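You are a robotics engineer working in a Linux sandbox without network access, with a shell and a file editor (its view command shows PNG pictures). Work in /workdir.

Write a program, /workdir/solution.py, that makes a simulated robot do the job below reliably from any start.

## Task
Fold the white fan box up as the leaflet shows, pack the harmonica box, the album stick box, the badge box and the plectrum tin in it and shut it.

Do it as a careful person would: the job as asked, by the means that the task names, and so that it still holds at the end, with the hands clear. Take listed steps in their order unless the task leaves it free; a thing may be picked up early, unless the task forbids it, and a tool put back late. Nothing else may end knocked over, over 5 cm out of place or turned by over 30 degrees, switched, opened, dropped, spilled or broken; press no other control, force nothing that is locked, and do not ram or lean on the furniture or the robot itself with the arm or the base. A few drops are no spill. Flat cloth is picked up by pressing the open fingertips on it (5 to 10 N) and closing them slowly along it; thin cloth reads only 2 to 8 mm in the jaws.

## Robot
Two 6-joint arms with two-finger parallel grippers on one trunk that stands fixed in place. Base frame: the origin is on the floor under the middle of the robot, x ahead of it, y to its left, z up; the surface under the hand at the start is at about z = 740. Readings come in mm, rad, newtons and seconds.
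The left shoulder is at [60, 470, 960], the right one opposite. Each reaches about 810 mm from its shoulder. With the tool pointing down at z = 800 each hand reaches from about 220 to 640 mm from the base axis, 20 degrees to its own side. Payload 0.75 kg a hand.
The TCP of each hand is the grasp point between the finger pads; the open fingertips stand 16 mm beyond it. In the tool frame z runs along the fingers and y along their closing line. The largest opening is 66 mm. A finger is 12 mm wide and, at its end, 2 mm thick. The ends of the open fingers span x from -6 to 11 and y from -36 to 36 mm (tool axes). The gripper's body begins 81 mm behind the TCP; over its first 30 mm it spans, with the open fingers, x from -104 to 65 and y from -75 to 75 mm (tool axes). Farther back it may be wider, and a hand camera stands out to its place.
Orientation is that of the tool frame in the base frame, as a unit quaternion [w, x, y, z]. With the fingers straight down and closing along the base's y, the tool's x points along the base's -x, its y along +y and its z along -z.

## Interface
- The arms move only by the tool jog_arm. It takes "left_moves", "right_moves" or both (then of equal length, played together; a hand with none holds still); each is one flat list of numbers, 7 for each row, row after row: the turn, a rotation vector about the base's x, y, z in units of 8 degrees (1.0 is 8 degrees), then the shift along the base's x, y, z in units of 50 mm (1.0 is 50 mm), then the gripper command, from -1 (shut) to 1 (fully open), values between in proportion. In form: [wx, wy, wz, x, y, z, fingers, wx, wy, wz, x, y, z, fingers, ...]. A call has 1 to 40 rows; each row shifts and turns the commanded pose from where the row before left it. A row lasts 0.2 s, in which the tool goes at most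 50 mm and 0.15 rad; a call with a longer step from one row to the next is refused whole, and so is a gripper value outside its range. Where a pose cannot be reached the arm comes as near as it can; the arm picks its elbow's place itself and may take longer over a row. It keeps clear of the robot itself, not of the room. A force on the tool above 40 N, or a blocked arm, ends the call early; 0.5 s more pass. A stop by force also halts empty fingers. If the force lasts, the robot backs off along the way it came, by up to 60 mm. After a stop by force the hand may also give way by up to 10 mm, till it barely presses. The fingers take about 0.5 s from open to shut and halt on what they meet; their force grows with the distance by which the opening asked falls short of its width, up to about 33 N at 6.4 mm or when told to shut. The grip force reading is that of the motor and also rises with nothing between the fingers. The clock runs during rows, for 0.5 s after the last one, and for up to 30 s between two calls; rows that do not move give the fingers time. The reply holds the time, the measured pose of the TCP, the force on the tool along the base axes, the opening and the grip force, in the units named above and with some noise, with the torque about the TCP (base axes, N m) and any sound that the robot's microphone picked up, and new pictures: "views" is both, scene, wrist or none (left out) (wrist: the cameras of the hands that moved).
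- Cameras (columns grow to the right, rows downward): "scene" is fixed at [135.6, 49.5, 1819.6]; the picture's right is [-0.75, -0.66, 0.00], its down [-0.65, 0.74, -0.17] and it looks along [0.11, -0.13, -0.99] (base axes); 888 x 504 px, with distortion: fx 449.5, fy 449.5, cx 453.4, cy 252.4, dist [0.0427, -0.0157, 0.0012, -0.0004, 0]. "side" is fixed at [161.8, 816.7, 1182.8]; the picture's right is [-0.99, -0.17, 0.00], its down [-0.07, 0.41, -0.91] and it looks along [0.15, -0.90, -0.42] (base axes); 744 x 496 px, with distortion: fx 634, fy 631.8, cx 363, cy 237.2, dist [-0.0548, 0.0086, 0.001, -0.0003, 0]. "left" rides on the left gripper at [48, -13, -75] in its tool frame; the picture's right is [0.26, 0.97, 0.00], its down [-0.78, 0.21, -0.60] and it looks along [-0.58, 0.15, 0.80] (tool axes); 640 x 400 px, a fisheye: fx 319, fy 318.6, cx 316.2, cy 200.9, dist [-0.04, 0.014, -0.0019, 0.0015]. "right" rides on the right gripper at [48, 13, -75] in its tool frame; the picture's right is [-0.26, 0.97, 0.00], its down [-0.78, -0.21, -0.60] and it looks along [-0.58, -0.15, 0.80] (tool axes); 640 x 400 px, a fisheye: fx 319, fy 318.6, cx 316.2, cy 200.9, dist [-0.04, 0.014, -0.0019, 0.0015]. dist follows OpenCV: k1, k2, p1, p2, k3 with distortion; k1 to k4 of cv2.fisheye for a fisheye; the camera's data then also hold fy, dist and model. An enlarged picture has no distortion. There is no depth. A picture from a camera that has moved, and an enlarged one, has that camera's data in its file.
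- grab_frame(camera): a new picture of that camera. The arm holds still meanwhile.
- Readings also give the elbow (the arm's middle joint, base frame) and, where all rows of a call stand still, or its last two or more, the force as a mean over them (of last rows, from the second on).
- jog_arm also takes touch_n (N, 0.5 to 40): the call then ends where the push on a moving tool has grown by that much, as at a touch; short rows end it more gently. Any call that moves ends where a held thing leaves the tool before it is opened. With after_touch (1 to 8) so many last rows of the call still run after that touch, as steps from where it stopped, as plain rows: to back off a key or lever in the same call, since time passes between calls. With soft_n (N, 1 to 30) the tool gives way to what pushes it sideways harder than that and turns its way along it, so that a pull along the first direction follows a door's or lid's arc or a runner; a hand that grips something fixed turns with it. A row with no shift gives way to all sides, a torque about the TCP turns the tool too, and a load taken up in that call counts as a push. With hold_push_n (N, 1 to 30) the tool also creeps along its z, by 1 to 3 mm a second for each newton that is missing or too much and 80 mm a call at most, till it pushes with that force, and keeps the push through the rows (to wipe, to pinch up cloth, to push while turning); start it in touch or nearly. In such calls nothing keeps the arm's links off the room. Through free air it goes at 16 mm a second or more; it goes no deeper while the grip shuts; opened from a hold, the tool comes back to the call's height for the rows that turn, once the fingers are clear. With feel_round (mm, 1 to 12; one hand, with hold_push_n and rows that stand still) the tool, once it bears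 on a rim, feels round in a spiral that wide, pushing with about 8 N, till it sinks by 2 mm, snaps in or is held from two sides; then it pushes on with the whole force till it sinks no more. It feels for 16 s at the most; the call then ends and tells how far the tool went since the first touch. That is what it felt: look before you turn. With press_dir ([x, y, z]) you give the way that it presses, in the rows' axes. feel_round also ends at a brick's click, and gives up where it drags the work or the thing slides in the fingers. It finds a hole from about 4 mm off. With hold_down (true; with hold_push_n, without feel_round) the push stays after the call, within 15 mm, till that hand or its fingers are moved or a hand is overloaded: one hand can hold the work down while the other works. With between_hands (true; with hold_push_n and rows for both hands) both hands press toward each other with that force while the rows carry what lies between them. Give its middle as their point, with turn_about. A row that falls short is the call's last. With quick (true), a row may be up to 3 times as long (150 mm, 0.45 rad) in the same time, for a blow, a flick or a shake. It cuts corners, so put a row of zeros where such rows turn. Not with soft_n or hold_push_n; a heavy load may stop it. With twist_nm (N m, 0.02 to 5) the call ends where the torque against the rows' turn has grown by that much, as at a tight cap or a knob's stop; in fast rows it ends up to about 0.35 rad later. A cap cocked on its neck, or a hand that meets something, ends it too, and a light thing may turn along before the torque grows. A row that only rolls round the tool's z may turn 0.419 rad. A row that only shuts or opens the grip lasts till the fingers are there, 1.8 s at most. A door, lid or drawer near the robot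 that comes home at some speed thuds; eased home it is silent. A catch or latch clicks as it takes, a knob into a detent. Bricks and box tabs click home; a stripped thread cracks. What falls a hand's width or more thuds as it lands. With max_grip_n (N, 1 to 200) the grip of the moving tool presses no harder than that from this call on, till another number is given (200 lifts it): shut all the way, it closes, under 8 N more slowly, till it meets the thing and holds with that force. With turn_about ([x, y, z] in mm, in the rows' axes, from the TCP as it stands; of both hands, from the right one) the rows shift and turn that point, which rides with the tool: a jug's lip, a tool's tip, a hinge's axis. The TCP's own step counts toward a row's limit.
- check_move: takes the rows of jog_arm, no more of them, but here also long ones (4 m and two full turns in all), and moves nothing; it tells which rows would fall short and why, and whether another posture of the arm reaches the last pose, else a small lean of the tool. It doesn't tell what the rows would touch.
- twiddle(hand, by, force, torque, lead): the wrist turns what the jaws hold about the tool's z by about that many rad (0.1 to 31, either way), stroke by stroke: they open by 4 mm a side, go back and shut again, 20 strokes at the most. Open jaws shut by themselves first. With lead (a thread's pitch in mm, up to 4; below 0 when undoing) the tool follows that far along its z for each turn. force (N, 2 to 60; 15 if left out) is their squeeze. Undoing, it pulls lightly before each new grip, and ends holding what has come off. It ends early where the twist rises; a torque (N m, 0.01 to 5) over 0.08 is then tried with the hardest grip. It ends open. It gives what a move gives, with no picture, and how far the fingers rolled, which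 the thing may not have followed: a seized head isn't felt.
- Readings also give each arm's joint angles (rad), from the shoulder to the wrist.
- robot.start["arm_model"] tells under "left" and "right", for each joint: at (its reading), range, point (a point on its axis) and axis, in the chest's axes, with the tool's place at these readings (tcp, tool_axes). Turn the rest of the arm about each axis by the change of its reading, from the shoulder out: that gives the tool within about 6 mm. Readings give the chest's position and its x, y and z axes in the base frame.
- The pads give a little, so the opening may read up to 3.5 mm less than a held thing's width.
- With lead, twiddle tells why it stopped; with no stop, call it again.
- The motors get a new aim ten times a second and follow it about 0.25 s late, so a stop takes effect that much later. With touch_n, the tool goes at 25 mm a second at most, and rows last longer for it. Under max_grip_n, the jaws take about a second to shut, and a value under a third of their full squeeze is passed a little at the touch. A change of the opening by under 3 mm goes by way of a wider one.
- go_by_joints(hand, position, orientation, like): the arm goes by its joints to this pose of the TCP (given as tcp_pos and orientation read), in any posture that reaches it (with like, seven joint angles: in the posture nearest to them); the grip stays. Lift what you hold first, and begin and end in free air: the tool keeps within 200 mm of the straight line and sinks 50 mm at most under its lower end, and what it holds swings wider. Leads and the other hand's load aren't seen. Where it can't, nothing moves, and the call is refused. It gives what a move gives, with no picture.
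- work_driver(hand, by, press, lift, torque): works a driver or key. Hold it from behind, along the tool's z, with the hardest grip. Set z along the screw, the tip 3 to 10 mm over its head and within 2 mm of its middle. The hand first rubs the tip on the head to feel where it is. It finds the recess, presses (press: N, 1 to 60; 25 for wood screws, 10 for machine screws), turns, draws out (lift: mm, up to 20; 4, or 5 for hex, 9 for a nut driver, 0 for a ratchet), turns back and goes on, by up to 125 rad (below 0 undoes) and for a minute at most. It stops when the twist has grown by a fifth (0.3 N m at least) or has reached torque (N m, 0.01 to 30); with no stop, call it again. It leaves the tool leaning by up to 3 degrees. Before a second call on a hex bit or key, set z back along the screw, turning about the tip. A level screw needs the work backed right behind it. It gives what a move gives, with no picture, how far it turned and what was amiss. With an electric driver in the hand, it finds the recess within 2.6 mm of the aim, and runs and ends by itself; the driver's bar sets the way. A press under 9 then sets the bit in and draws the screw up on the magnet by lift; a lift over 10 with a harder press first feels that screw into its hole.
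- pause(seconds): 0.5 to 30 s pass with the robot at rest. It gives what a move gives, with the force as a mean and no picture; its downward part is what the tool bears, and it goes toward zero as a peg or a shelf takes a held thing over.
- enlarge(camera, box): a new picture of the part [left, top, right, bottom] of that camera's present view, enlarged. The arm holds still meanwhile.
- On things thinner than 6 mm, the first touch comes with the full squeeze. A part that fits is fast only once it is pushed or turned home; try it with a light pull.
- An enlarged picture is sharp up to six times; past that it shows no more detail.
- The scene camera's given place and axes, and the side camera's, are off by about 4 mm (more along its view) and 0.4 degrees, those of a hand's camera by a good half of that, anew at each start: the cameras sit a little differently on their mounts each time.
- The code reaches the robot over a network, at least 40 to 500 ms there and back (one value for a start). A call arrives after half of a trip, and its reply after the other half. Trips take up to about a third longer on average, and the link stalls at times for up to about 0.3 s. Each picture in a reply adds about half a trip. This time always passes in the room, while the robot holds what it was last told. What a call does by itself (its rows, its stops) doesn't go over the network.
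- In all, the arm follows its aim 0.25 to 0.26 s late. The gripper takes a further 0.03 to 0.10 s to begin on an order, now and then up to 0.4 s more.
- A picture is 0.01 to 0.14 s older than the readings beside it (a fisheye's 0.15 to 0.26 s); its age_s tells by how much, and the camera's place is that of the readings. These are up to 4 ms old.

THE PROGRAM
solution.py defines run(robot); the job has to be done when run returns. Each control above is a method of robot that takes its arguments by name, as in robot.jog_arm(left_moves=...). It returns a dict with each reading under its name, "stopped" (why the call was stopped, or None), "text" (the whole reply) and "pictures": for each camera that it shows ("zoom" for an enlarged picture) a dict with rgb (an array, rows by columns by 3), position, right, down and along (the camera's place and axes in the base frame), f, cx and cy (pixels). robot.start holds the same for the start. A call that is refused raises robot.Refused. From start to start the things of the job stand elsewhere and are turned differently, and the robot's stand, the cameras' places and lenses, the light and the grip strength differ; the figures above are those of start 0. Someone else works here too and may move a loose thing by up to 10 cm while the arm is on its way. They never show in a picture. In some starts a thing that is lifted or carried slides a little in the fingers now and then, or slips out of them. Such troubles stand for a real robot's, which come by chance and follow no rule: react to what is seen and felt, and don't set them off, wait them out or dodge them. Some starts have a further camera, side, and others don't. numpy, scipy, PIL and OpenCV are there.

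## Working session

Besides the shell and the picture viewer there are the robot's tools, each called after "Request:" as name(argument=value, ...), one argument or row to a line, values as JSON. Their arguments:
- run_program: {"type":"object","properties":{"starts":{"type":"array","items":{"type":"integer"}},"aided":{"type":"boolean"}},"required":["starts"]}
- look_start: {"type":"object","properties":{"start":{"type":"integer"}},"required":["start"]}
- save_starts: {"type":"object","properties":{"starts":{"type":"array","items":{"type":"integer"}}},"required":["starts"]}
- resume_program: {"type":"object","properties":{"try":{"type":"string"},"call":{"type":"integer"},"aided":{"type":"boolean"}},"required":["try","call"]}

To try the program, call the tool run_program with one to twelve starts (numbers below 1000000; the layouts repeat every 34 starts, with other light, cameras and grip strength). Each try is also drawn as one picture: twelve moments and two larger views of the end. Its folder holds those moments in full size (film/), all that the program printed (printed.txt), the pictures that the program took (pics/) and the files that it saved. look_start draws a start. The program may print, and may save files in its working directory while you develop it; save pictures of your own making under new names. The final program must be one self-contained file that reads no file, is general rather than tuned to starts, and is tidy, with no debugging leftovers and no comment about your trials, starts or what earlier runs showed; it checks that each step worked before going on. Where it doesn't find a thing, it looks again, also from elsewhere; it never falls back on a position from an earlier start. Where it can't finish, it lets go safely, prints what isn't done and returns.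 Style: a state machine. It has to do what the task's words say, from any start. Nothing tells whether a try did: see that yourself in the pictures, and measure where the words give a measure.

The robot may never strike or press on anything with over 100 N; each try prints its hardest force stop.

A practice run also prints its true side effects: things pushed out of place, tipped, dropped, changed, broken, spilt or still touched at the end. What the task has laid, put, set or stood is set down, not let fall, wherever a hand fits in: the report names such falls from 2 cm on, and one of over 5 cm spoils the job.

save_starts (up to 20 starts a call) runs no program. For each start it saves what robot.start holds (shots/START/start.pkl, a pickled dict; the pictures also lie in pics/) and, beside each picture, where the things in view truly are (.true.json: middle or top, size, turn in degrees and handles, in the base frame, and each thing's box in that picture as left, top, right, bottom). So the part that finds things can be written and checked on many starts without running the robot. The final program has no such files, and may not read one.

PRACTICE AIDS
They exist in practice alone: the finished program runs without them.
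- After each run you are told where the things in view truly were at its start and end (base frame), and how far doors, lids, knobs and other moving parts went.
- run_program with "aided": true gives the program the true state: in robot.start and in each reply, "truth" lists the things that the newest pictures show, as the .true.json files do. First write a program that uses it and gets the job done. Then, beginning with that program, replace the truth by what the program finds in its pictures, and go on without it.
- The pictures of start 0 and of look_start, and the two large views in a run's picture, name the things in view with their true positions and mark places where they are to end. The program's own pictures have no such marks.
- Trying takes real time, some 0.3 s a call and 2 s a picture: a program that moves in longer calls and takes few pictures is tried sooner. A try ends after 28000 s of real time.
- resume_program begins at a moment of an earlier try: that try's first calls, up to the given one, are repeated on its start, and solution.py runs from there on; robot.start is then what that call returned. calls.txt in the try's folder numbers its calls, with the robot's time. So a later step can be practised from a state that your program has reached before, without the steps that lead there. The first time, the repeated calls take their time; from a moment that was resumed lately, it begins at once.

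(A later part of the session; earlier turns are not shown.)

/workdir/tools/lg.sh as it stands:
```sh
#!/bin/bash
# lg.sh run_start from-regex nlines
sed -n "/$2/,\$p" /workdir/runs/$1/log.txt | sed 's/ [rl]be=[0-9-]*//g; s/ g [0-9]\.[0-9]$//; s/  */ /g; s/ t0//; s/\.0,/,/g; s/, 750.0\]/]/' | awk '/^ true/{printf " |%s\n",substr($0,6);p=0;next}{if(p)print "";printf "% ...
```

Request:
run_program(
  starts=[0,5,16,8],
  aided=true,
)

```text
start 0: the program ran to its end; ended at 447 s after 219 calls; force stops 0; side effects: none; picture: runs/058_start0/film.png
truly, at the start (base frame, mm): white fan box middle [412.0, -129.0, 750.0], turned 0.0 degrees; harmonica box middle [359.0, 318.0, 760.0], turned 108.0 degrees; white fan box inside top [412.0, -127.0, 752.0], turned 0.0 degrees; album stick box middle [311.0, -363.0, 758.0], turned -176.0 degrees; badge box middle [394.0, -443.0, 758.0], turned -158.0 degrees; plectrum tin middle [282.0, 212.0, 758.0], turned -55.0 degrees; white fan box left lid wing middle [308.0, 64.0, 750.0], turned to 0.0 degrees (shut 90.0, open 0.0); white fan box lid middle [412.0, 61.0, 750.0], turned to 0.0 degrees (shut 90.0, open 0.0); white fan box left back ear middle [298.0, -32.0, 750.0], turned to 0.0 degrees (shut 90.0, open 0.0); white fan box back wall middle [412.0, -31.0, 750.0], turned to -0.0 degrees (shut 90.0, open 0.0); packing project board middle [397.0, -70.0, 744.0], turned -90.0 degrees; white fan box lid flap middle [412.0, 148.0, 750.0], turned to 0.0 degrees (shut 90.0, open 0.0); white fan box left side middle [297.0, -129.0, 750.0], turned to 0.0 degrees (shut 90.0, open 0.0); white fan box right lid wing middle [516.0, 64.0, 750.0], turned to 0.0 degrees (shut 90.0, open 0.0); white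 fan box right back ear middle [526.0, -32.0, 750.0], turned to 0.0 degrees (shut 90.0, open 0.0); white fan box right side middle [527.0, -129.0, 750.0], turned to 0.0 degrees (shut 90.0, open 0.0)
truly, at the end (base frame, mm): white fan box middle [415.0, -99.0, 750.0], turned 2.0 degrees; harmonica box middle [531.0, 261.0, 760.0], turned 90.0 degrees; white fan box inside top [415.0, -97.0, 752.0], turned 2.0 degrees; album stick box middle [311.0, -363.0, 758.0], turned -176.0 degrees; badge box middle [394.0, -443.0, 758.0], turned -158.0 degrees; plectrum tin middle [282.0, 212.0, 758.0], turned -55.0 degrees; white fan box left front ear middle [348.0, -175.0, 784.0], turned to 81.5 degrees (shut 90.0, open 0.0); white fan box left side middle [318.0, -103.0, 775.0], turned to 70.1 degrees (shut 90.0, open 0.0); white fan box left lid wing middle [303.0, 89.0, 751.0], turned to 0.1 degrees (shut 90.0, open 0.0); white fan box inner wall middle [419.0, -177.0, 811.0], turned to 61.5 degrees (shut 90.0, open 0.0); white fan box wall top middle [420.0, -199.0, 796.0], turned to 36.5 degrees (shut 90.0, open 0.0); white fan box left back ear middle [333.0, -14.0, 781.0], turned to 44.4 degrees (shut 90.0, open 0.0); white fan box front wall middle [419.0, -185.0, 772.0], turned to 55.5 degrees (shut 90.0, open 0.0); white fan box lid flap middle [403.0, 177.0, 750.0], turned to 0.1 degrees (shut 90.0, open 0.0); packing project board middle [397.0, -70.0, 744.0], turned -90.0 degrees; white fan box lid middle [407.0, 90.0, 751.0], turned to -0.3 degrees (shut 90.0, open 0.0)
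truly, parts that move: white fan box left lid wing turns from 90 (shut) to 0 (open) degrees: 0 at the start, 0 to 0.1 on the way, 0.1 at the end; white fan box lid turns from 90 (shut) to 0 (open) degrees: 0 at the start, -0.3 to 0 on the way, -0.3 at the end; white fan box left back ear turns from 90 (shut) to 0 (open) degrees: 0 at the start, -0.7 to 57.1 on the way, 44.4 at the end; white fan box back wall turns from 90 (shut) to 0 (open) degrees: -0 at the start, -0.9 to 0.2 on the way, -0.9 at the end; white fan box lid flap turns from 90 (shut) to 0 (open) degrees: 0 at the start, 0 to 0.1 on the way, 0.1 at the end; white fan box left side turns from 90 (shut) to 0 (open) degrees: 0 at the start, 0 to 90.4 on the way, 70.1 at the end; white fan box right lid wing turns from 90 (shut) to 0 (open) degrees: 0 at the start, 0 to 0.1 on the way, 0.1 at the end; white fan box right back ear turns from 90 (shut) to 0 (open) degrees: 0 at the start, -0.3 to 60.6 on the way, 46.6 at the end
roll: the inner wall is not down against the front wall
roll: the inner wall is not down against the front wall
lock: the box is not to be seen
fault lock the box is not to be seen

start 5: the program ran to its end; ended at 397 s after 202 calls; force stops 0; side effects: none; picture: runs/058_start5/film.png
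truly, at the start (base frame, mm): white fan box middle [362.0, -79.0, 750.0], turned 0.0 degrees; harmonica box middle [460.0, 323.0, 760.0], turned 176.0 degrees; white fan box inside top [362.0, -77.0, 752.0], turned 0.0 degrees; album stick box middle [418.0, -374.0, 758.0], turned -84.0 degrees; badge box middle [479.0, -387.0, 758.0], turned -78.0 degrees; plectrum tin middle [297.0, 362.0, 758.0], turned -168.0 degrees; white fan box wall top middle [362.0, -205.0, 750.0], turned to -0.0 degrees (shut 90.0, open 0.0); white fan box front wall middle [362.0, -176.0, 750.0], turned to -0.0 degrees (shut 90.0, open 0.0); white fan box inner wall middle [362.0, -233.0, 750.0], turned to -0.0 degrees (shut 90.0, open 0.0); white fan box right front ear middle [477.0, -176.0, 750.0], turned to -0.0 degrees (shut 90.0, open 0.0); white fan box right side middle [477.0, -79.0, 750.0], turned to 0.0 degrees (shut 90.0, open 0.0); white fan box left front ear middle [247.0, -176.0, 750.0], turned to -0.0 degrees (shut 90.0, open 0.0); box leaflet middle [633.0, -77.0, 873.0], turned -94.0 degrees; packing project board middle [347.0, -20.0, 744.0], turned -90.0 degrees; white fan box left side middle [247.0, -79.0, 750.0], turned to 0.0 degrees (shut 90.0, open 0.0); white fan box left lid wing middle [258.0, 114.0, 750.0], turned to 0.0 degrees (shut 90.0, open 0.0)
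truly, at the end (base frame, mm): white fan box middle [384.0, -66.0, 751.0], turned 3.0 degrees; harmonica box middle [460.0, 323.0, 760.0], turned 176.0 degrees; white fan box inside top [384.0, -64.0, 752.0], turned 3.0 degrees; album stick box middle [418.0, -374.0, 758.0], turned -84.0 degrees; badge box middle [479.0, -387.0, 758.0], turned -78.0 degrees; plectrum tin middle [297.0, 362.0, 758.0], turned -168.0 degrees; white fan box left lid wing middle [270.0, 121.0, 751.0], turned to 0.0 degrees (shut 90.0, open 0.0); white fan box left front ear middle [316.0, -145.0, 785.0], turned to 76.2 degrees (shut 90.0, open 0.0); white fan box left side middle [286.0, -71.0, 774.0], turned to 67.5 degrees (shut 90.0, open 0.0); white fan box inner wall middle [390.0, -160.0, 811.0], turned to 52.1 degrees (shut 90.0, open 0.0); white fan box left back ear middle [300.0, 17.0, 782.0], turned to 47.1 degrees (shut 90.0, open 0.0); white fan box lid flap middle [369.0, 211.0, 751.0], turned to 0.1 degrees (shut 90.0, open 0.0); white fan box wall top middle [390.0, -175.0, 789.0], turned to 34.6 degrees (shut 90.0, open 0.0); white fan box front wall middle [389.0, -156.0, 768.0], turned to 43.0 degrees (shut 90.0, open 0.0); white fan box lid middle [374.0, 123.0, 750.0], turned to 0.0 degrees (shut 90.0, open 0.0); packing project board middle [346.0, -20.0, 744.0], turned -90.0 degrees
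truly, parts that move: white fan box wall top turns from 90 (shut) to 0 (open) degrees: -0 at the start, -0 to 96.3 on the way, 34.6 at the end; white fan box front wall turns from 90 (shut) to 0 (open) degrees: -0 at the start, -0 to 98.5 on the way, 43 at the end; white fan box inner wall turns from 90 (shut) to 0 (open) degrees: -0 at the start, -0.4 to 114 on the way, 52.1 at the end; white fan box right front ear turns from 90 (shut) to 0 (open) degrees: -0 at the start, -0.4 to 137.6 on the way, 77 at the end; white fan box right side turns from 90 (shut) to 0 (open) degrees: 0 at the start, 0 to 92.1 on the way, 65.9 at the end; white fan box left front ear turns from 90 (shut) to 0 (open) degrees: -0 at the start, -0.8 to 137.7 on the way, 76.2 at the end; white fan box left side turns from 90 (shut) to 0 (open) degrees: 0 at the start, 0 to 90.2 on the way, 67.5 at the end; white fan box left lid wing turns from 90 (shut) to 0 (open) degrees: 0 at the start, 0 to 0.1 on the way, 0 at the end
roll: the inner wall is not down against the front wall
roll: the inner wall is not down against the front wall
lock: the right hand does not have the front wall
fault lock the box is not to be seen

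start 16: the program ran to its end; ended at 829 s after 411 calls; force stops 0; side effects: none; picture: runs/058_start16/film.png
truly, at the start (base frame, mm): white fan box middle [352.0, -26.0, 750.0], turned 0.0 degrees; harmonica box middle [426.0, 330.0, 760.0], turned -152.0 degrees; white fan box inside top [352.0, -24.0, 752.0], turned 0.0 degrees; album stick box middle [465.0, -314.0, 758.0], turned -162.0 degrees; badge box middle [217.0, -307.0, 758.0], turned 101.0 degrees; plectrum tin middle [314.0, 319.0, 758.0], turned 42.0 degrees; white fan box inner wall middle [352.0, -181.0, 750.0], turned to -0.0 degrees (shut 90.0, open 0.0); white fan box wall top middle [352.0, -152.0, 750.0], turned to -0.0 degrees (shut 90.0, open 0.0); white fan box left back ear middle [237.0, 70.0, 750.0], turned to 0.0 degrees (shut 90.0, open 0.0); white fan box front wall middle [352.0, -123.0, 750.0], turned to -0.0 degrees (shut 90.0, open 0.0); white fan box left lid wing middle [248.0, 166.0, 750.0], turned to 0.0 degrees (shut 90.0, open 0.0); white fan box left front ear middle [237.0, -124.0, 750.0], turned to -0.0 degrees (shut 90.0, open 0.0); white fan box back wall middle [352.0, 71.0, 750.0], turned to -0.0 degrees (shut 90.0, open 0.0); white fan box lid middle [351.0, 163.0, 750.0], turned to 0.0 degrees (shut 90.0, open 0.0); packing project board middle [337.0, 33.0, 744.0], turned -90.0 degrees; white fan box left side middle [237.0, -26.0, 750.0], turned to 0.0 degrees (shut 90.0, open 0.0)
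truly, at the end (base frame, mm): white fan box middle [394.0, -73.0, 750.0], turned 2.0 degrees; harmonica box middle [400.0, -26.0, 763.0], turned -178.0 degrees; white fan box inside top [394.0, -72.0, 752.0], turned 2.0 degrees; album stick box middle [393.0, -94.0, 761.0], turned -89.0 degrees; badge box middle [341.0, -88.0, 761.0], turned 93.0 degrees; plectrum tin middle [446.0, -93.0, 761.0], turned -142.0 degrees; white fan box left lid wing middle [309.0, -74.0, 789.0], turned to 88.2 degrees (shut 90.0, open 0.0); white fan box left front ear middle [337.0, -144.0, 777.0], turned to 89.6 degrees (shut 90.0, open 0.0); white fan box left side middle [305.0, -77.0, 776.0], turned to 88.7 degrees (shut 90.0, open 0.0); white fan box wall top middle [397.0, -142.0, 802.0], turned to 79.9 degrees (shut 90.0, open 0.0); white fan box lid flap middle [396.0, -133.0, 793.0], turned to 90.8 degrees (shut 90.0, open 0.0); white fan box front wall middle [397.0, -145.0, 776.0], turned to 89.5 degrees (shut 90.0, open 0.0); white fan box inner wall middle [397.0, -138.0, 778.0], turned to 99.5 degrees (shut 90.0, open 0.0); white fan box left back ear middle [331.0, -7.0, 777.0], turned to 89.4 degrees (shut 90.0, open 0.0); white fan box lid middle [394.0, -66.0, 808.0], turned to 87.3 degrees (shut 90.0, open 0.0); packing project board middle [336.0, 33.0, 744.0], turned -90.0 degrees
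truly, parts that move: white fan box inner wall turns from 90 (shut) to 0 (open) degrees: -0 at the start, -0.1 to 114.8 on the way, 99.5 at the end; white fan box wall top turns from 90 (shut) to 0 (open) degrees: -0 at the start, -0 to 98.2 on the way, 79.9 at the end; white fan box left back ear turns from 90 (shut) to 0 (open) degrees: 0 at the start, -0.3 to 172 on the way, 89.4 at the end; white fan box front wall turns from 90 (shut) to 0 (open) degrees: -0 at the start, -0 to 102.3 on the way, 89.5 at the end; white fan box left lid wing turns from 90 (shut) to 0 (open) degrees: 0 at the start, 0 to 90.4 on the way, 88.2 at the end; white fan box left front ear turns from 90 (shut) to 0 (open) degrees: -0 at the start, -0.2 to 154.3 on the way, 89.6 at the end; white fan box back wall turns from 90 (shut) to 0 (open) degrees: -0 at the start, -0.9 to 90.6 on the way, 86.9 at the end; white fan box lid turns from 90 (shut) to 0 (open) degrees: 0 at the start, -1.7 to 87.3 on the way, 87.3 at the end
roll: the inner wall is not down against the front wall
roll: the inner wall is not down against the front wall
roll: the inner wall is not down against the front wall
The box is folded, packed and shut.

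start 8: the program ran to its end; ended at 743 s after 386 calls; force stops 0; side effects: none; picture: runs/058_start8/film.png
truly, at the start (base frame, mm): white fan box middle [512.0, -179.0, 750.0], turned 0.0 degrees; harmonica box middle [522.0, 289.0, 758.0], turned 171.0 degrees; white fan box inside top [512.0, -177.0, 752.0], turned 0.0 degrees; album stick box middle [380.0, -358.0, 758.0], turned -97.0 degrees; badge box middle [624.0, -425.0, 758.0], turned 52.0 degrees; plectrum tin middle [510.0, 194.0, 758.0], turned -61.0 degrees; white fan box left front ear middle [397.0, -276.0, 750.0], turned to -0.0 degrees (shut 90.0, open 0.0); white fan box inner wall middle [512.0, -333.0, 750.0], turned to 0.0 degrees (shut 90.0, open 0.0); white fan box wall top middle [512.0, -305.0, 750.0], turned to -0.0 degrees (shut 90.0, open 0.0); white fan box front wall middle [512.0, -276.0, 750.0], turned to -0.0 degrees (shut 90.0, open 0.0); white fan box left side middle [397.0, -179.0, 750.0], turned to 0.0 degrees (shut 90.0, open 0.0); white fan box left lid wing middle [408.0, 14.0, 750.0], turned to 0.0 degrees (shut 90.0, open 0.0); white fan box right front ear middle [626.0, -276.0, 750.0], turned to -0.0 degrees (shut 90.0, open 0.0); white fan box left back ear middle [397.0, -82.0, 750.0], turned to 0.0 degrees (shut 90.0, open 0.0); packing project board middle [497.0, -120.0, 744.0], turned -90.0 degrees; white fan box lid flap middle [512.0, 98.0, 750.0], turned to 0.0 degrees (shut 90.0, open 0.0)
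truly, at the end (base frame, mm): white fan box middle [394.0, -104.0, 750.0], turned 0.0 degrees; harmonica box middle [398.0, -58.0, 763.0], turned -180.0 degrees; white fan box inside top [394.0, -102.0, 752.0], turned 0.0 degrees; album stick box middle [392.0, -124.0, 761.0], turned 90.0 degrees; badge box middle [341.0, -119.0, 761.0], turned 90.0 degrees; plectrum tin middle [450.0, -127.0, 761.0], turned -138.0 degrees; white fan box left lid wing middle [309.0, -102.0, 792.0], turned to 87.5 degrees (shut 90.0, open 0.0); white fan box left side middle [304.0, -104.0, 776.0], turned to 88.8 degrees (shut 90.0, open 0.0); white fan box left front ear middle [334.0, -173.0, 777.0], turned to 89.6 degrees (shut 90.0, open 0.0); white fan box wall top middle [394.0, -173.0, 802.0], turned to 82.5 degrees (shut 90.0, open 0.0); white fan box lid flap middle [394.0, -164.0, 798.0], turned to 91.9 degrees (shut 90.0, open 0.0); white fan box left back ear middle [333.0, -36.0, 777.0], turned to 89.4 degrees (shut 90.0, open 0.0); white fan box front wall middle [394.0, -176.0, 776.0], turned to 89.5 degrees (shut 90.0, open 0.0); white fan box inner wall middle [394.0, -169.0, 777.0], turned to 96.6 degrees (shut 90.0, open 0.0); white fan box lid middle [394.0, -96.0, 810.0], turned to 85.4 degrees (shut 90.0, open 0.0); white fan box back wall middle [394.0, -31.0, 776.0], turned to 86.9 degrees (shut 90.0, open 0.0)
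truly, parts that move: white fan box left front ear turns from 90 (shut) to 0 (open) degrees: -0 at the start, -1.3 to 132.2 on the way, 89.6 at the end; white fan box inner wall turns from 90 (shut) to 0 (open) degrees: 0 at the start, 0 to 106 on the way, 96.6 at the end; white fan box wall top turns from 90 (shut) to 0 (open) degrees: -0 at the start, -0 to 98.2 on the way, 82.5 at the end; white fan box front wall turns from 90 (shut) to 0 (open) degrees: -0 at the start, -0 to 97.5 on the way, 89.5 at the end; white fan box left side turns from 90 (shut) to 0 (open) degrees: 0 at the start, 0 to 91.6 on the way, 88.8 at the end; white fan box left lid wing turns from 90 (shut) to 0 (open) degrees: 0 at the start, 0 to 90.1 on the way, 87.5 at the end; white fan box right front ear turns from 90 (shut) to 0 (open) degrees: -0 at the start, -0.2 to 132.3 on the way, 89.6 at the end; white fan box left back ear turns from 90 (shut) to 0 (open) degrees: 0 at the start, 0 to 172 on the way, 89.4 at the end
roll: the inner wall is not down against the front wall
pack: the album stick box is not squarely between the fingers
The box is folded, packed and shut.
```

```bash
cd /workdir; tools/lg.sh 058_start0 '=== roll' 75 230
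```

```text
=== roll [144] 264s
[145] 270s roll_front:1035 r [ 4.4 -165.8 54. ] err [-1.6 -0.3 -1. ] F [-1.2 -0.9 1. ] w 43.1 g 0.2 sens [ -3. -9.2 -2.9 -11.6 1.7 19.9] [ 1.8 -1.2 3.4]
[146] 274s roll_front:1036 r [ 10.4 -49.6 52.2] err [4.4 1.4 5.7] F [-0.6 -0.9 4.6] w 53.1 g 0.9 sens [ -8.7 5.1 11.7 17.8 -2.9 -19.1] [-0.8 -4.5 -4.8]
[147] 279s clamp_side:1019 l [106. 24.9 19.9] err [-3.1 -3.1 -0.4] F [-2.8 3.2 0.6] w 55.5 g 0.1 sens [ 7.2 -11.2 -2.1 -11.1 -1.5 12.2] [-1.1 -4.1 8.5]
[148] 283s clamp_side:1021 l [92.2 30.9 9.6] err [0.5 2.9 1.5] F [ 4.3 -4.7 6.5] w 15.0 g 0.1 sens [-4.5 -3.5 5.2 -0.9 0.6 -5.1] [1.8 2.7 0.2]
[149] 287s unclamp_side:1025 l [104.1 27.5 91.3] err [ 0.2 -0.5 -1.7] F [ 4.1 -4.2 -1.3] w 64.7 g 0.0 sens [-1.9 25.2 -5.1 -1.7 13.6 6.7] [ -1.8 3.2 -17.3]
[150] 290s clamp_side:1019 l [-108.8 29.5 18.3] err [ 0.2 1.5 -2. ] F [0.2 0.8 1. ] w 55.8 g 0.1 sens [-0.7 -8.4 -4.9 -8.4 -2.2 2.6] [ 3. -1.9 5.8]
[151] 294s clamp_side:1021 l [-94.5 29.2 9.5] err [-2.8 1.2 1.4] F [-4.4 7.5 15.7] w 14.4 g 0.0 sens [ 0.2 -12.1 1.8 1.5 -2.8 0.9] [ 1.5 -2. 6.6]
[152] look [404.5 -94.4] 0.2 s-=87 s+=87 fe+=88 fe-=88 be+=47 be-=44 front=89 top=68 inner=6 216/0.83 216/0.82 cpu 0.3 | [408, -91] 0.0 wt=69 iw=5 ls=87 fw=90 rfe=93 lfe=93 rs=87
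[153] 297s roll_front:1043 l [-93.7 26.2 9.4] err [-2.4 1.1 1.3] F [-4.6 6.2 16. ] w 14.1 g 0.1 sens [ -4.1 -10.3 1. -5.3 -2.8 3.4] [ 4. -0.1 5.2]
[153] 297s roll_front:1043 r [ 8.6 -55. 28.2] err [2.6 1.5 3.2] F [-1.5 -0.6 5.3] w 33.1 g 4.1 sens [ -9.2 -11.8 0.6 -3.6 -2.1 -1.8] [ 5.1 -2.1 5.6]
[154] 299s roll_front:1049 l [-93.1 26. 9.4] err [-1.9 1. 1.3] F [-2.7 4.4 14.1] w 14.4 g 0.0 sens [ 0.9 -11.8 3. 0.1 0.4 -1.1] [ 0.3 -1.4 5.9]
[154] 299s roll_front:1049 r [ 9.9 -61.4 26.1] err [3.9 6.1 6.1] F [ 5.2 4.8 21.6] w 17.5 g 25.4 sens [ 6.6 -11.4 4.7 0.7 1.4 -5.9] [-2.1 2.4 4.1]
[155] 303s unclamp_side:1025 l [-105.4 27.8 92.1] err [-1.4 -0.2 -0.9] F [-1. 0.4 -2.3] w 62.2 g 0.2 sens [ 0.7 15.2 2.6 3.2 -1.6 -4.1] [-1.6 1.2 -9.4]
[156] 304s retire:854 l [-105. 28.4 129.1] err [-1.1 0.4 -0.9] F [ 0.1 -0.1 -1.6] w 62.2 g 0.1 sens [ 5.5 13.3 11.3 3.9 -5.6 -3.6] [ -4.5 0.9 -11.3]
[158] 309s free_front:1076 r [ 5.8 -67. 88.6] err [-0.2 0.5 -1.4] F [ 0.1 0.9 -2.3] w 39.6 g 0.2 sens [ 1.2 11.9 6.3 -3.8 -4.2 3.3] [-1.8 -1.7 -7.5]
FAULT the inner wall is not down against the front wall
[159] 310s retire:854 l [-323.5 326.5 210.7] err [ 0.2 1.2 -0.3] F [ 0.2 -2.8 0.9] w 62.2 g 0.1 sens [-3.2 4. 1.1 -1.8 2.5 3.7] [ 1.1 1. -1.3]
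[161] 313s recover:1447 r [ 4.3 -66.5 113.5] err [-0.4 0.5 -0.9] F [ 0.1 0.4 -1.6] w 53.8 g 0.0 sens [-4.5 12.9 4.5 -3. -0.1 5.2] [-0. -3.7 -7.5]
[162] 315s retire:854 r [ 3.5 -67.1 167.9] err [-1.2 -0.1 -2.1] F [ 0.1 0. -1.6] w 53.8 g 0.1 sens [-3.2 10.1 12.2 -1.2 -6.7 2.6] [-0.5 -2.9 -8.5]
=== roll [163] 317s
[164] look [ 402.2 -102.2] 0.7 s-=68 s+=67 fe+=76 fe-=78 be+=47 be-=36 front=57 top=61 inner=26 258/0.85 255/0.79 cpu 0.4 | [406, -99] 1.0 lfe=79 ls=68 iw=40 wt=52 fw=56
[165] 322s hold:881 l [-0.9 36.8 14.7] err [-0.9 1.8 -1. ] F [-3.5 3.3 1.4] w 30.2 g 0.2 sens [ -4.1 -16.5 12.7 3.7 -6.3 -3.1] [2.8 1.7 6.3]
[166] 324s hold:882 l [ 1. 35.4 7.9] err [1. 0.4 1.2] F [ 3. -5.2 27.6] w 30.2 g 0.2 sens [ -2.2 -15.9 7.5 6.5 1.4 10.3] [ 1.5 -0.8 7.6]
[167] look [ 402.2 -102.4] 0.8 s-=68 s+=67 fe+=78 fe-=79 be+=47 be-=33 front=57 top=59 inner=28 233/0.85 233/0.85 cpu 0.4 | [406, -99] 1.0 rs=68 ls=68 iw=40 fw=56 rfe=80 lfe=79
[168] 330s roll_front:1035 r [ 3.7 -166.4 54.2] err [-2.3 -0.9 -0.8] F [-1.1 -0.5 0.8] w 43.8 g 0.0 sens [ -5.4 -10.4 -6.9 -15.7 4.2 17. ] [ 3.2 -2. 4.5]
[169] 334s roll_front:1036 r [ 9.8 -41.7 67.7] err [ 3.8 9.3 21.2] F [-6.6 -4. 16. ] w 51.8 g 0.1 sens [ -5.3 -7.8 8.1 10.8 0. -12.7] [ 0.1 -2. 2. ]
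[170] 339s clamp_side:1019 l [109.3 26.7 20.6] err [ 0.3 -1.3 0.3] F [-2.7 3.2 0.1] w 56.3 g 0.0 sens [ 6.4 -17.5 8.5 -4.5 -11.1 5.6] [-0.9 -4.1 10.1]
 STOP stopped in row 14 (left hand): the held thing left the tool; the commanded pose is now the measured one []
[173] 344s clamp_side:1021 l [95.7 32.3 9.1] err [4. 4.3 1. ] F [-3.2 4.2 16. ] w 15.8 g 0.1 sens [-11.8 -14.4 -0.5 6.1 -7.8 -6.3] [ 9.4 1.2 11.1]
[174] 348s unclamp_side:1025 l [110.2 30. 95.1] err [6.2 2. 2. ] F [ 2.4 -2.2 -1.1] w 61.8 g 0.0 sens [-9.8 17.4 -0.1 4.3 -0.5 -1.4] [ 4. 5. -12.]
[175] 352s clamp_side:1019 l [-104.1 30.9 20.9] err [4.9 2.9 0.7] F [-0.2 1.1 0.6] w 55.9 g 0.0 sens [-10.3 -17.1 -2. -11.7 -1.4 13.2] [8.6 0.1 9.8]
[176] 356s clamp_side:1021 l [-96.3 28.4 10.1] err [-4.6 0.4 2. ] F [-1. 2.6 11.4] w 17.3 g 0.1 sens [ 2.8 -21.8 5.1 -4. 14.2 17.1] [-2.6 -1.3 10.7]
[177] look [401.1 -80.5] 1.8 s-=87 s+=69 fe+=82 fe-=88 be+=47 be-=33 front=71 top=61 inner=3 98/0.39 216/0.77 cpu 0.4 | [404, -77] 2.0 ls=86 iw=35 wt=44 fw=69 rfe=83 lfe=87 rs=69
[178] 360s roll_front:1043 l [-93.7 8. 9.3] err [-2.8 0.2 1.2] F [-3. 4.1 13.2] w 15.1 g 0.0 sens [ -6.2 -18.3 4. -1.1 2.3 2.8] [ 4.4 -0.3 9.3]
[178] 360s roll_front:1043 r [ 17.8 -44.6 56.4] err [11.8 11.9 31.4] F [-7.7 -4.6 29.2] w 50.4 g 30.3 sens [-11.9 -27.2 3.3 -9.1 -8.2 -3.2] [ 8.8 -1.9 12.9]
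[179] 362s roll_front:1046 r [ 8.3 -81.9 66.2] err [ 2.3 -1.9 -1.3] F [ 2.2 1.1 -0.9] w 53.8 g 0.0 sens [ 4.1 13.8 -7.6 -17.1 -1.1 13.2] [-1. 0.4 -5.6]
[180] 366s unclamp_side:1025 l [-102.4 27.5 94.4] err [ 1.6 -0.5 1.4] F [-0.6 -0.5 -1.5] w 61.7 g 0.1 sens [-10.7 10.6 2.9 2.6 5.6 -1.5] [ 3.5 4.4 -7. ]
FAULT the inner wall is not down against the front wall
[181] 368s recover:1447 l [-95.8 41.5 114.7] err [ 1.1 -0.4 0.6] F [ 1.7 -2.7 -1.3] w 65.8 g 0.0 sens [ 1.3 9.7 -6.4 -11.8 4. 6.8] [ 0.1 0.4 -4.4]
[182] 369s retire:854 l [-95.8 41.2 171.2] err [ 1.1 -0.7 1.2] F [-0.4 0.4 -1.8] w 65.8 g 0.2 sens [-4.4 10.7 -0.9 -1. 4. -2.9] [ 1.7 1.6 -5.9]
[184] 373s recover:1447 r [ 7.5 -100. 86.3] err [ 0.9 -1.4 -0.3] F [ 1.6 2.7 -1.3] w 65.9 g 0.1 sens [-4.2 9.6 -1.9 -2.4 -1.3 -1.3] [ 0.9 -2. -4. ]
[185] 375s retire:854 r [ 9.7 -100.1 170.4] err [ 3.1 -1.4 0.4] F [ 0.6 0. -1.6] w 65.9 g 0.0 sens [ 1.8 10.3 3.2 -5.1 -1.9 4.2] [-1.4 -0.5 -6.2]
=== roll [186] 377s
[187] look [405.2 -66.1] 1.1 s-=68 s+=64 fe+=78 fe-=79 be+=47 be-=34 front=67 top=55 inner=17 226/0.75 232/0.72 cpu 0.4 | [409, -62] 2.0 lfe=79 ls=68 iw=33 wt=28 fw=52
[188] 383s hold:881 l [ 0.7 38.4 14.5] err [ 0.7 3.4 -1.1] F [-2.2 3.6 0.3] w 30.0 g 0.1 sens [ 4.3 -19. 9.9 -14.3 -5.3 16.4] [-0.9 -0.4 7.1]
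[189] 385s hold:882 l [ 1.4 35. 8. ] err [1.4 0. 1.4] F [ 3.2 -3.7 24.7] w 30.0 g 0.1 sens [ 3.6 -21.5 0.5 1.7 4.8 6.8] [ 0.6 -5. 12.3]
[190] look [405. -66.1] 1.1 s-=68 s+=64 fe+=79 fe-=79 be+=48 be-=32 front=67 top=55 inner=16 206/0.75 205/0.75 cpu 0.4 | [409, -63] 2.0 rs=65 ls=68 fw=52 rfe=80 lfe=79
[191] 388s bring:899 l [6.6 3.1 8.2] err [1.9 3. 1.5] F [ 1.2 -0.6 26.7] w 30.0 g 0.0 sens [ -1.6 -25.1 6.4 10.6 -0.5 6.1] [ 3.2 -3.5 13.9]
[192] look [410.3 -97.6] 0.8 s-=67 s+=64 fe+=78 fe-=78 be+=48 be-=34 front=64 top=60 inner=19 210/0.76 208/0.75 cpu 0.4 | [414, -94] 1.0 rs=65 ls=67 fw=52 rfe=80 lfe=79
[193] 394s roll_front:1035 r [ 4.4 -165.4 54.3] err [-1.6 0.1 -0.7] F [ 0.2 -0.7 0.5] w 42.8 g 0.1 sens [ 0.4 -11.1 -1.7 -7.7 1.9 8.2] [1.2 0.2 4.3]
[194] 399s roll_front:1036 r [ 10.1 -49.4 52.4] err [4.1 1.6 5.9] F [-1.6 -0.8 2.5] w 53.1 g 0.2 sens [-8.6 5.3 1.4 -2.7 1.3 1.4] [ 1.4 -4.2 -3.2]
[195] 404s clamp_side:1019 l [107.3 25.8 19.2] err [-1.7 -2.2 -1. ] F [-4.7 5.2 2.1] w 56.3 g 0.1 sens [ 4.5 -12.1 6.1 -7.3 -9.6 4.4] [ 0.1 -2.6 6.9]
[196] 408s clamp_side:1021 l [92.6 31.2 9.5] err [0.9 3.2 1.4] F [ 2.1 -1.3 5.7] w 15.5 g 0.1 sens [-2. -9. 2. -4.4 -4.7 2.2] [ 3. -0.1 5.7]
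[197] 411s unclamp_side:1025 l [103. 29.1 90.2] err [-0.9 1.1 -2.8] F [-0.1 0.5 -1.4] w 62.4 g 0.0 sens [ -5.3 8.3 23.6 9.2 -15.7 -7. ] [ 0.5 4.1 -13.7]
[198] 415s clamp_side:1019 l [-110.2 29.6 18.2] err [-1.2 1.6 -2. ] F [-0.6 0.3 0.9] w 56.2 g 0.0 sens [ -8.1 -11.7 1.9 -4.8 -3.8 6. ] [6.2 0.8 5.9]
[199] 420s clamp_side:1021 l [-95.3 27.7 9.8] err [-3.6 -0.3 1.7] F [-4.2 3.7 13.3] w 16.0 g 0.0 sens [ -7.3 -18.5 13.5 9.1 -9.8 -3.7] [5. 0.8 7.4]
[200] look [409.9 -93.3] 1.8 s-=87 s+=80 fe+=88 fe-=88 be+=47 be-=34 front=87 top=70 inner=8 198/0.76 198/0.77 cpu 0.4 | [413, -90] 2.0 iw=43 wt=41 ls=86 fw=85 rfe=89 lfe=89 rs=80
 STOP stopped in row 5 (right hand): the held thing left the tool; the commanded pose is now the measured one []
[203] 425s roll_front:1043 l [-94.2 24.5 9.6] err [-3.2 -0.7 1.5] F [-0.2 0.1 13.7] w 16.0 g 0.1 sens [ 6.9 -13.9 5.4 9.9 2.6 -10.3] [-4.1 -3.3 7.2]
[203] 425s roll_front:1043 r [ 8.4 -56. 26.7] err [2.4 0.5 1.7] F [2.7 3. 2.9] w 35.2 g 0.8 sens [ -8.9 -15.8 3.6 0.9 -2.1 8.2] [ 4.2 -2. 6.8]
[204] 427s roll_front:1049 l [-93.8 24.4 9.5] err [-2.8 -0.8 1.4] F [-0.3 -0.7 14.8] w 15.9 g 0.1 sens [ 3.2 -10.4 6.3 6.4 3.5 -3.8] [-2.7 -1.1 4.6]
[204] 427s roll_front:1049 r [ 9.5 -67. 23.5] err [3.5 0.5 3.5] F [ 3.6 5.8 13.8] w 8.3 g 24.0 sens [-10.3 -22.8 -0.2 -3. 0.8 2.7] [ 6.8 -1.2 10.8]
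[205] 431s unclamp_side:1025 l [-108.3 25.8 93.8] err [-4.4 -2.2 0.8] F [ 0. 0.5 -2.5] w 61.8 g 0.2 sens [ 13.6 7.4 14.3 9.8 -9.2 -11.5] [-9.3 -0.9 -8.2]
[206] 432s retire:854 l [-107.9 25.5 129.8] err [-4. -2.5 -0.2] F [-0.2 0. -1.5] w 61.8 g 0.2 sens [ 8.9 13.4 12.9 13.5 -6.5 -20.8] [ -7.3 -0.5 -11.1]
[208] 438s free_front:1076 r [ 11.1 -67.2 95.1] err [5.1 0.3 5.1] F [-0.4 -0.1 -1.5] w 40.0 g 0.1 sens [-2.9 2.1 0.9 -1.5 -9.4 5.1] [ 2.2 -0.3 -1.1]
=== lock [208] 438s
[209] 439s retire:854 r [ 10.6 -67.9 135.1] err [ 4.6 -0.4 5.1] F [-0.3 1.2 -1.2] w 40.0 g 0.2 sens [-8.2 3.2 1.8 -2.4 -4.7 1. ] [ 3. -3.3 -2. ]
[212] look [409.9 -93.3] 1.8 be+=47 be-=34 116/0.36 70/0.19 124/0.37 120/0.35 cpu 0.7 | [415, -99] 2.0 lfe=82 ls=70 iw=62 wt=36 fw=56
FAULT the box is not to be seen
[213] 443s retire:854 l [-319.4 335.5 210.4] err [ 0.2 1.9 -0.6] F [ 0.5 -0.9 0.8] w 61.8 g 0.0 sens [-5.7 0.8 2.5 3.3 -3.5 -1.4] [ 0.7 0.1 -1. ]
[215] 445s retire:854 r [-334.5 -128.1 210.1] err [-0.4 -1.9 -0.9] F [0. 2.1 0. ] w 40.0 g 0.1 sens [-3.5 4.3 -0. -3.4 2.1 6.3] [ 1.5 -0.6 -1.1]
=== lock [216] 446s
[218] look [409.9 -93.3] 1.8 be+=47 be-=34 120/0.37 70/0.19 123/0.36 121/0.35 cpu 0.6 | [415, -99] 2.0 lfe=82 ls=70 iw=62 wt=36 fw=56
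FAULT the box is not to be seen | [415, -99] 2.0 lfe=82 ls=70 iw=62 wt=36 fw=56
```

View /workdir/runs/058_start8/film.png

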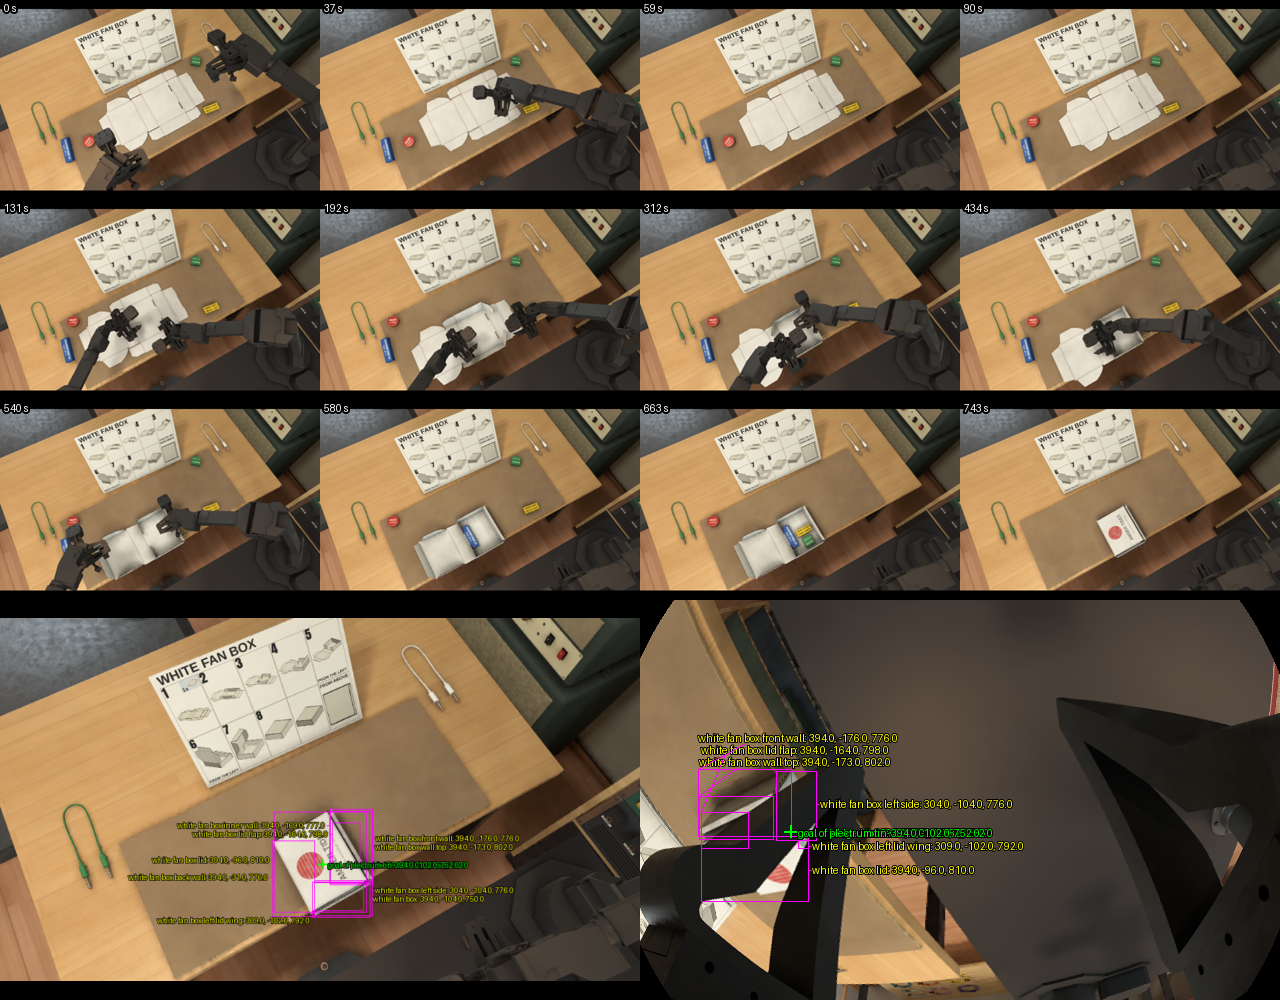

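```bash
cd /workdir && for s in 5 16 8; do echo "#### $s"; tools/lg.sh 058_start$s '=== roll' 200 400 | sed 's/ sens .*//' | awk '/=== (tuck)/{exit}{print}' | grep -E 'roll_front:10(36|43|49) r|STOP|FAULT|===|heard|wt=.*iw=.*fe|press_front' | cut -c1-210; done
```

```text
#### 5
=== roll [123] 211s
[125] 221s roll_front:1036 r [ 7.4 -49.4 49.7] err [1.4 1.6 3.2] F [ 0. -1.2 4. ] w 54.1 g 1.2
 STOP stopped in row 14 (left hand): the held thing left the tool; the commanded pose is now the measured one []
 STOP stopped in row 1 (left hand): the held thing left the tool; the commanded pose is now the measured one []
[134] look [388.2 -75.4] 1.7 s+=88 s-=88 fe+=88 fe-=88 be+=61 be-=41 front=89 top=67 inner=7 167/0.80 166/0.79 cpu 0.3 | [389, -77] 1.0 wt=70 iw=7 ls=89 fw=90 rfe=90 lfe=90 rs=88
[135] 247s roll_front:1043 r [ 5. -57.2 24.2] err [-1. -0.7 -0.8] F [-0.2 0.9 2.4] w 45.2 g 0.1
[136] 249s roll_front:1049 r [ 5.1 -63.9 21.7] err [-0.9 3.6 1.7] F [ 4.1 4.2 19.3] w 17.9 g 16.5
FAULT the inner wall is not down against the front wall
=== roll [145] 265s
[151] 282s roll_front:1036 r [ 10.6 -51. 51.4] err [4.6 0. 4.9] F [ 0.6 -1.5 1.2] w 53.5 g 0.6
[158] 302s roll_front:1043 r [ 6.9 -56.8 23.1] err [ 0.9 -0.3 -1.9] F [-0.6 -1.4 2.4] w 36.0 g 2.0
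[159] 305s roll_front:1049 r [ 5.5 -66.5 17.5] err [-0.5 1. -2.5] F [ 3.2 3.8 18.2] w 13.3 g 17.3
FAULT the inner wall is not down against the front wall
=== roll [168] 322s
[174] 339s roll_front:1036 r [ 9.6 -51. 52.4] err [3.6 0. 5.9] F [-1.1 -1.8 -0.6] w 54.8 g 2.2
[181] 359s roll_front:1043 r [ 6.4 -56.1 28.1] err [0.4 0.4 3.1] F [-0.6 -2.9 4.3] w 35.6 g 1.4
[182] 361s roll_front:1049 r [ 6.8 -68.4 21.3] err [ 0.8 -0.9 1.3] F [ 3.5 1.7 15. ] w 8.3 g 19.4
=== lock [186] 371s
[190] 377s press_front:1061 r [ 0.5 -66.7 66.6] err [0.5 0.3 3.6] F [-2. -1.3 8.3] w 66.1 g 0.8
[191] 380s press_front:1062 r [ 0.1 -58.5 64.3] err [ 0.1 8.5 11.3] F [ 0.8 4.3 34.6] w 65.1 g 0.1
[192] 382s press_front:1064 r [ -0.2 -66.7 76. ] err [-0.2 0.3 -4. ] F [-0.4 0.8 -2.8] w 66.0 g 0.1
FAULT the right hand does not have the front wall
=== lock [199] 396s
FAULT the box is not to be seen | [384, -66, 751.0] 3.0 lfe=76 ls=68 iw=52 wt=35 fw=43
#### 16
=== roll [150] 256s
[152] 265s roll_front:1036 r [ 9.5 -51.8 50.6] err [ 3.5 -0.8 4.1] F [-0.2 -2.9 4.2] w 53.8 g 0.8
 STOP stopped in row 14 (left hand): the held thing left the tool; the commanded pose is now the measured one []
[160] look [386.2 -79.3] 1.6 s+=87 s-=89 fe+=88 fe-=88 be+=47 be-=62 front=89 top=68 inner=6 226/0.85 226/0.85 cpu 0.3 | [382, -73] 3.0 wt=69 iw=5 ls=89 fw=90 rfe=93 lfe=90 rs=87
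[161] 289s roll_front:1043 r [ 10.8 -55.5 27.1] err [4.8 1. 2.1] F [-1.5 -0.1 4.7] w 35.4 g 1.9
[162] 291s roll_front:1049 r [ 11.3 -63.9 24.1] err [5.3 3.6 4.1] F [ 5. 5.5 19.1] w 18.5 g 19.4
FAULT the inner wall is not down against the front wall
=== roll [171] 307s
[179] 327s roll_front:1036 r [ 6.8 -40. 65.9] err [ 0.8 11. 19.4] F [-8.3 -6.5 16.9] w 51.9 g 0.1
[186] 349s roll_front:1043 r [ 12. -43.8 54.4] err [ 6. 12.7 29.4] F [-10. -10.7 29.8] w 35.9 g 2.6
 STOP stopped in row 7 (left hand): the held thing left the tool; the commanded pose is now the measured one []
FAULT the inner wall is not down against the front wall
=== roll [196] 367s
[202] 384s roll_front:1036 r [ 10.7 -50.4 51.1] err [4.7 0.6 4.6] F [ 0.5 -0.2 2.2] w 53.8 g 0.6
[208] look [394. -73.4] 4.4 s+=81 s-=90 fe+=85 fe-=88 be+=48 be-=62 front=87 top=78 inner=14 206/0.84 208/0.85 cpu 0.4 | [389, -67] 5.0 wt=48 iw=36 ls=90 fw=87 rfe=92 lfe=89 rs=81
[209] 406s roll_front:1043 r [ 7.5 -56.6 25.1] err [ 1.5 -0.1 0.1] F [-1. -2.8 2.8] w 35.4 g 1.6
[210] 408s roll_front:1049 r [ 8. -64.8 22.5] err [2. 2.7 2.5] F [ 2.6 2.2 20.7] w 17.2 g 22.6
FAULT the inner wall is not down against the front wall
=== roll [219] 426s
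[225] 443s roll_front:1036 r [ 10.2 -50.9 50.6] err [4.2 0.1 4.1] F [-0.5 -2. 0.5] w 54.1 g 0.1
[232] 464s roll_front:1043 r [ 9.8 -55.3 34.4] err [3.8 1.2 9.4] F [-1.5 -3.8 11.4] w 35.8 g 2.2
[233] 467s roll_front:1049 r [ 9.6 -68. 23.8] err [ 3.6 -0.5 3.8] F [ 4. 4.1 17.1] w 11.3 g 11.6
=== lock [237] 476s
[241] 483s press_front:1061 r [ -0. -70.5 60.8] err [-0. -3.5 -2.2] F [0.7 0.5 1.6] w 63.6 g 0.1
 heard: click, click
[242] 486s press_front:1062 r [ -2.5 -70.6 53.6] err [-2.5 -3.6 0.6] F [-3.4 -2.7 29. ] w 65.3 g 0.2
[243] 488s press_front:1064 r [ 0.5 -67.3 79.3] err [ 0.5 -0.3 -0.7] F [-0.8 -0.4 -1.9] w 65.8 g 0.0
#### 8
=== roll [158] 274s
[160] 283s roll_front:1036 r [ 9. -50.1 53. ] err [3. 0.9 6.5] F [-2.5 -2.6 1.6] w 53.2 g 0.0
[166] look [405.6 -92. ] 1.2 s-=88 s+=87 fe+=88 fe-=88 be+=49 be-=37 front=88 top=69 inner=6 167/0.74 167/0.74 cpu 0.4 | [397, -91, 752.0] 1.0 t1 wt=69 iw=5 ls=87 fw=89 rfe=92 lfe=91 rs=87
[167] 304s roll_front:1043 r [ 9.7 -54.3 31.7] err [3.7 2.2 6.7] F [-0.8 -1.3 6.4] w 35.0 g 0.4
[168] 307s roll_front:1049 r [ 10.5 -63.6 28.3] err [4.5 3.9 8.3] F [ 2.4 3.2 22.6] w 15.8 g 32.0
FAULT the inner wall is not down against the front wall
=== roll [177] 324s
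[183] 340s roll_front:1036 r [ 10.5 -49.5 52.9] err [4.5 1.5 6.4] F [ 0.1 -1.1 2.4] w 53.3 g 0.8
[189] look [402. -93.3] 4.1 s-=88 s+=86 fe+=88 fe-=88 be+=50 be-=32 front=82 top=65 inner=3 130/0.63 129/0.63 cpu 0.4 | [390, -93, 757.0] 4.0 t6 wt=41 iw=54 ls=91 fw=82 rfe=88 lfe=89 rs=80
[190] 361s roll_front:1043 r [ 6.9 -55.7 25.7] err [0.9 0.8 0.7] F [-2.1 -1. 3.2] w 34.9 g 0.1
[191] 364s roll_front:1049 r [ 7.6 -69.3 17.7] err [ 1.6 -1.8 -2.3] F [6.3 6.1 9.6] w 8.9 g 10.9
=== lock [195] 373s
[198] look [ 397.6 -100.2] 3.5 be+=47 be-=43 284/0.72 284/0.72 cpu 0.3 | [389, -99] 3.0 ls=89 lfe=90 wt=79 fw=90 iw=100 rfe=90
[199] 380s press_front:1061 r [ 0.1 -69.8 61.7] err [ 0.1 -2.8 -1.3] F [ 0.5 0.4 -0.1] w 63.8 g 0.1
 heard: click, click
[200] 382s press_front:1062 r [ -0.4 -70.4 54.7] err [-0.4 -3.4 1.7] F [-1.4 -1.9 27.2] w 63.3 g 0.0
[201] 384s press_front:1064 r [ 2.7 -67.6 81.3] err [ 2.7 -0.6 1.3] F [-0.9 -0.9 -2.2] w 63.8 g 0.2
```

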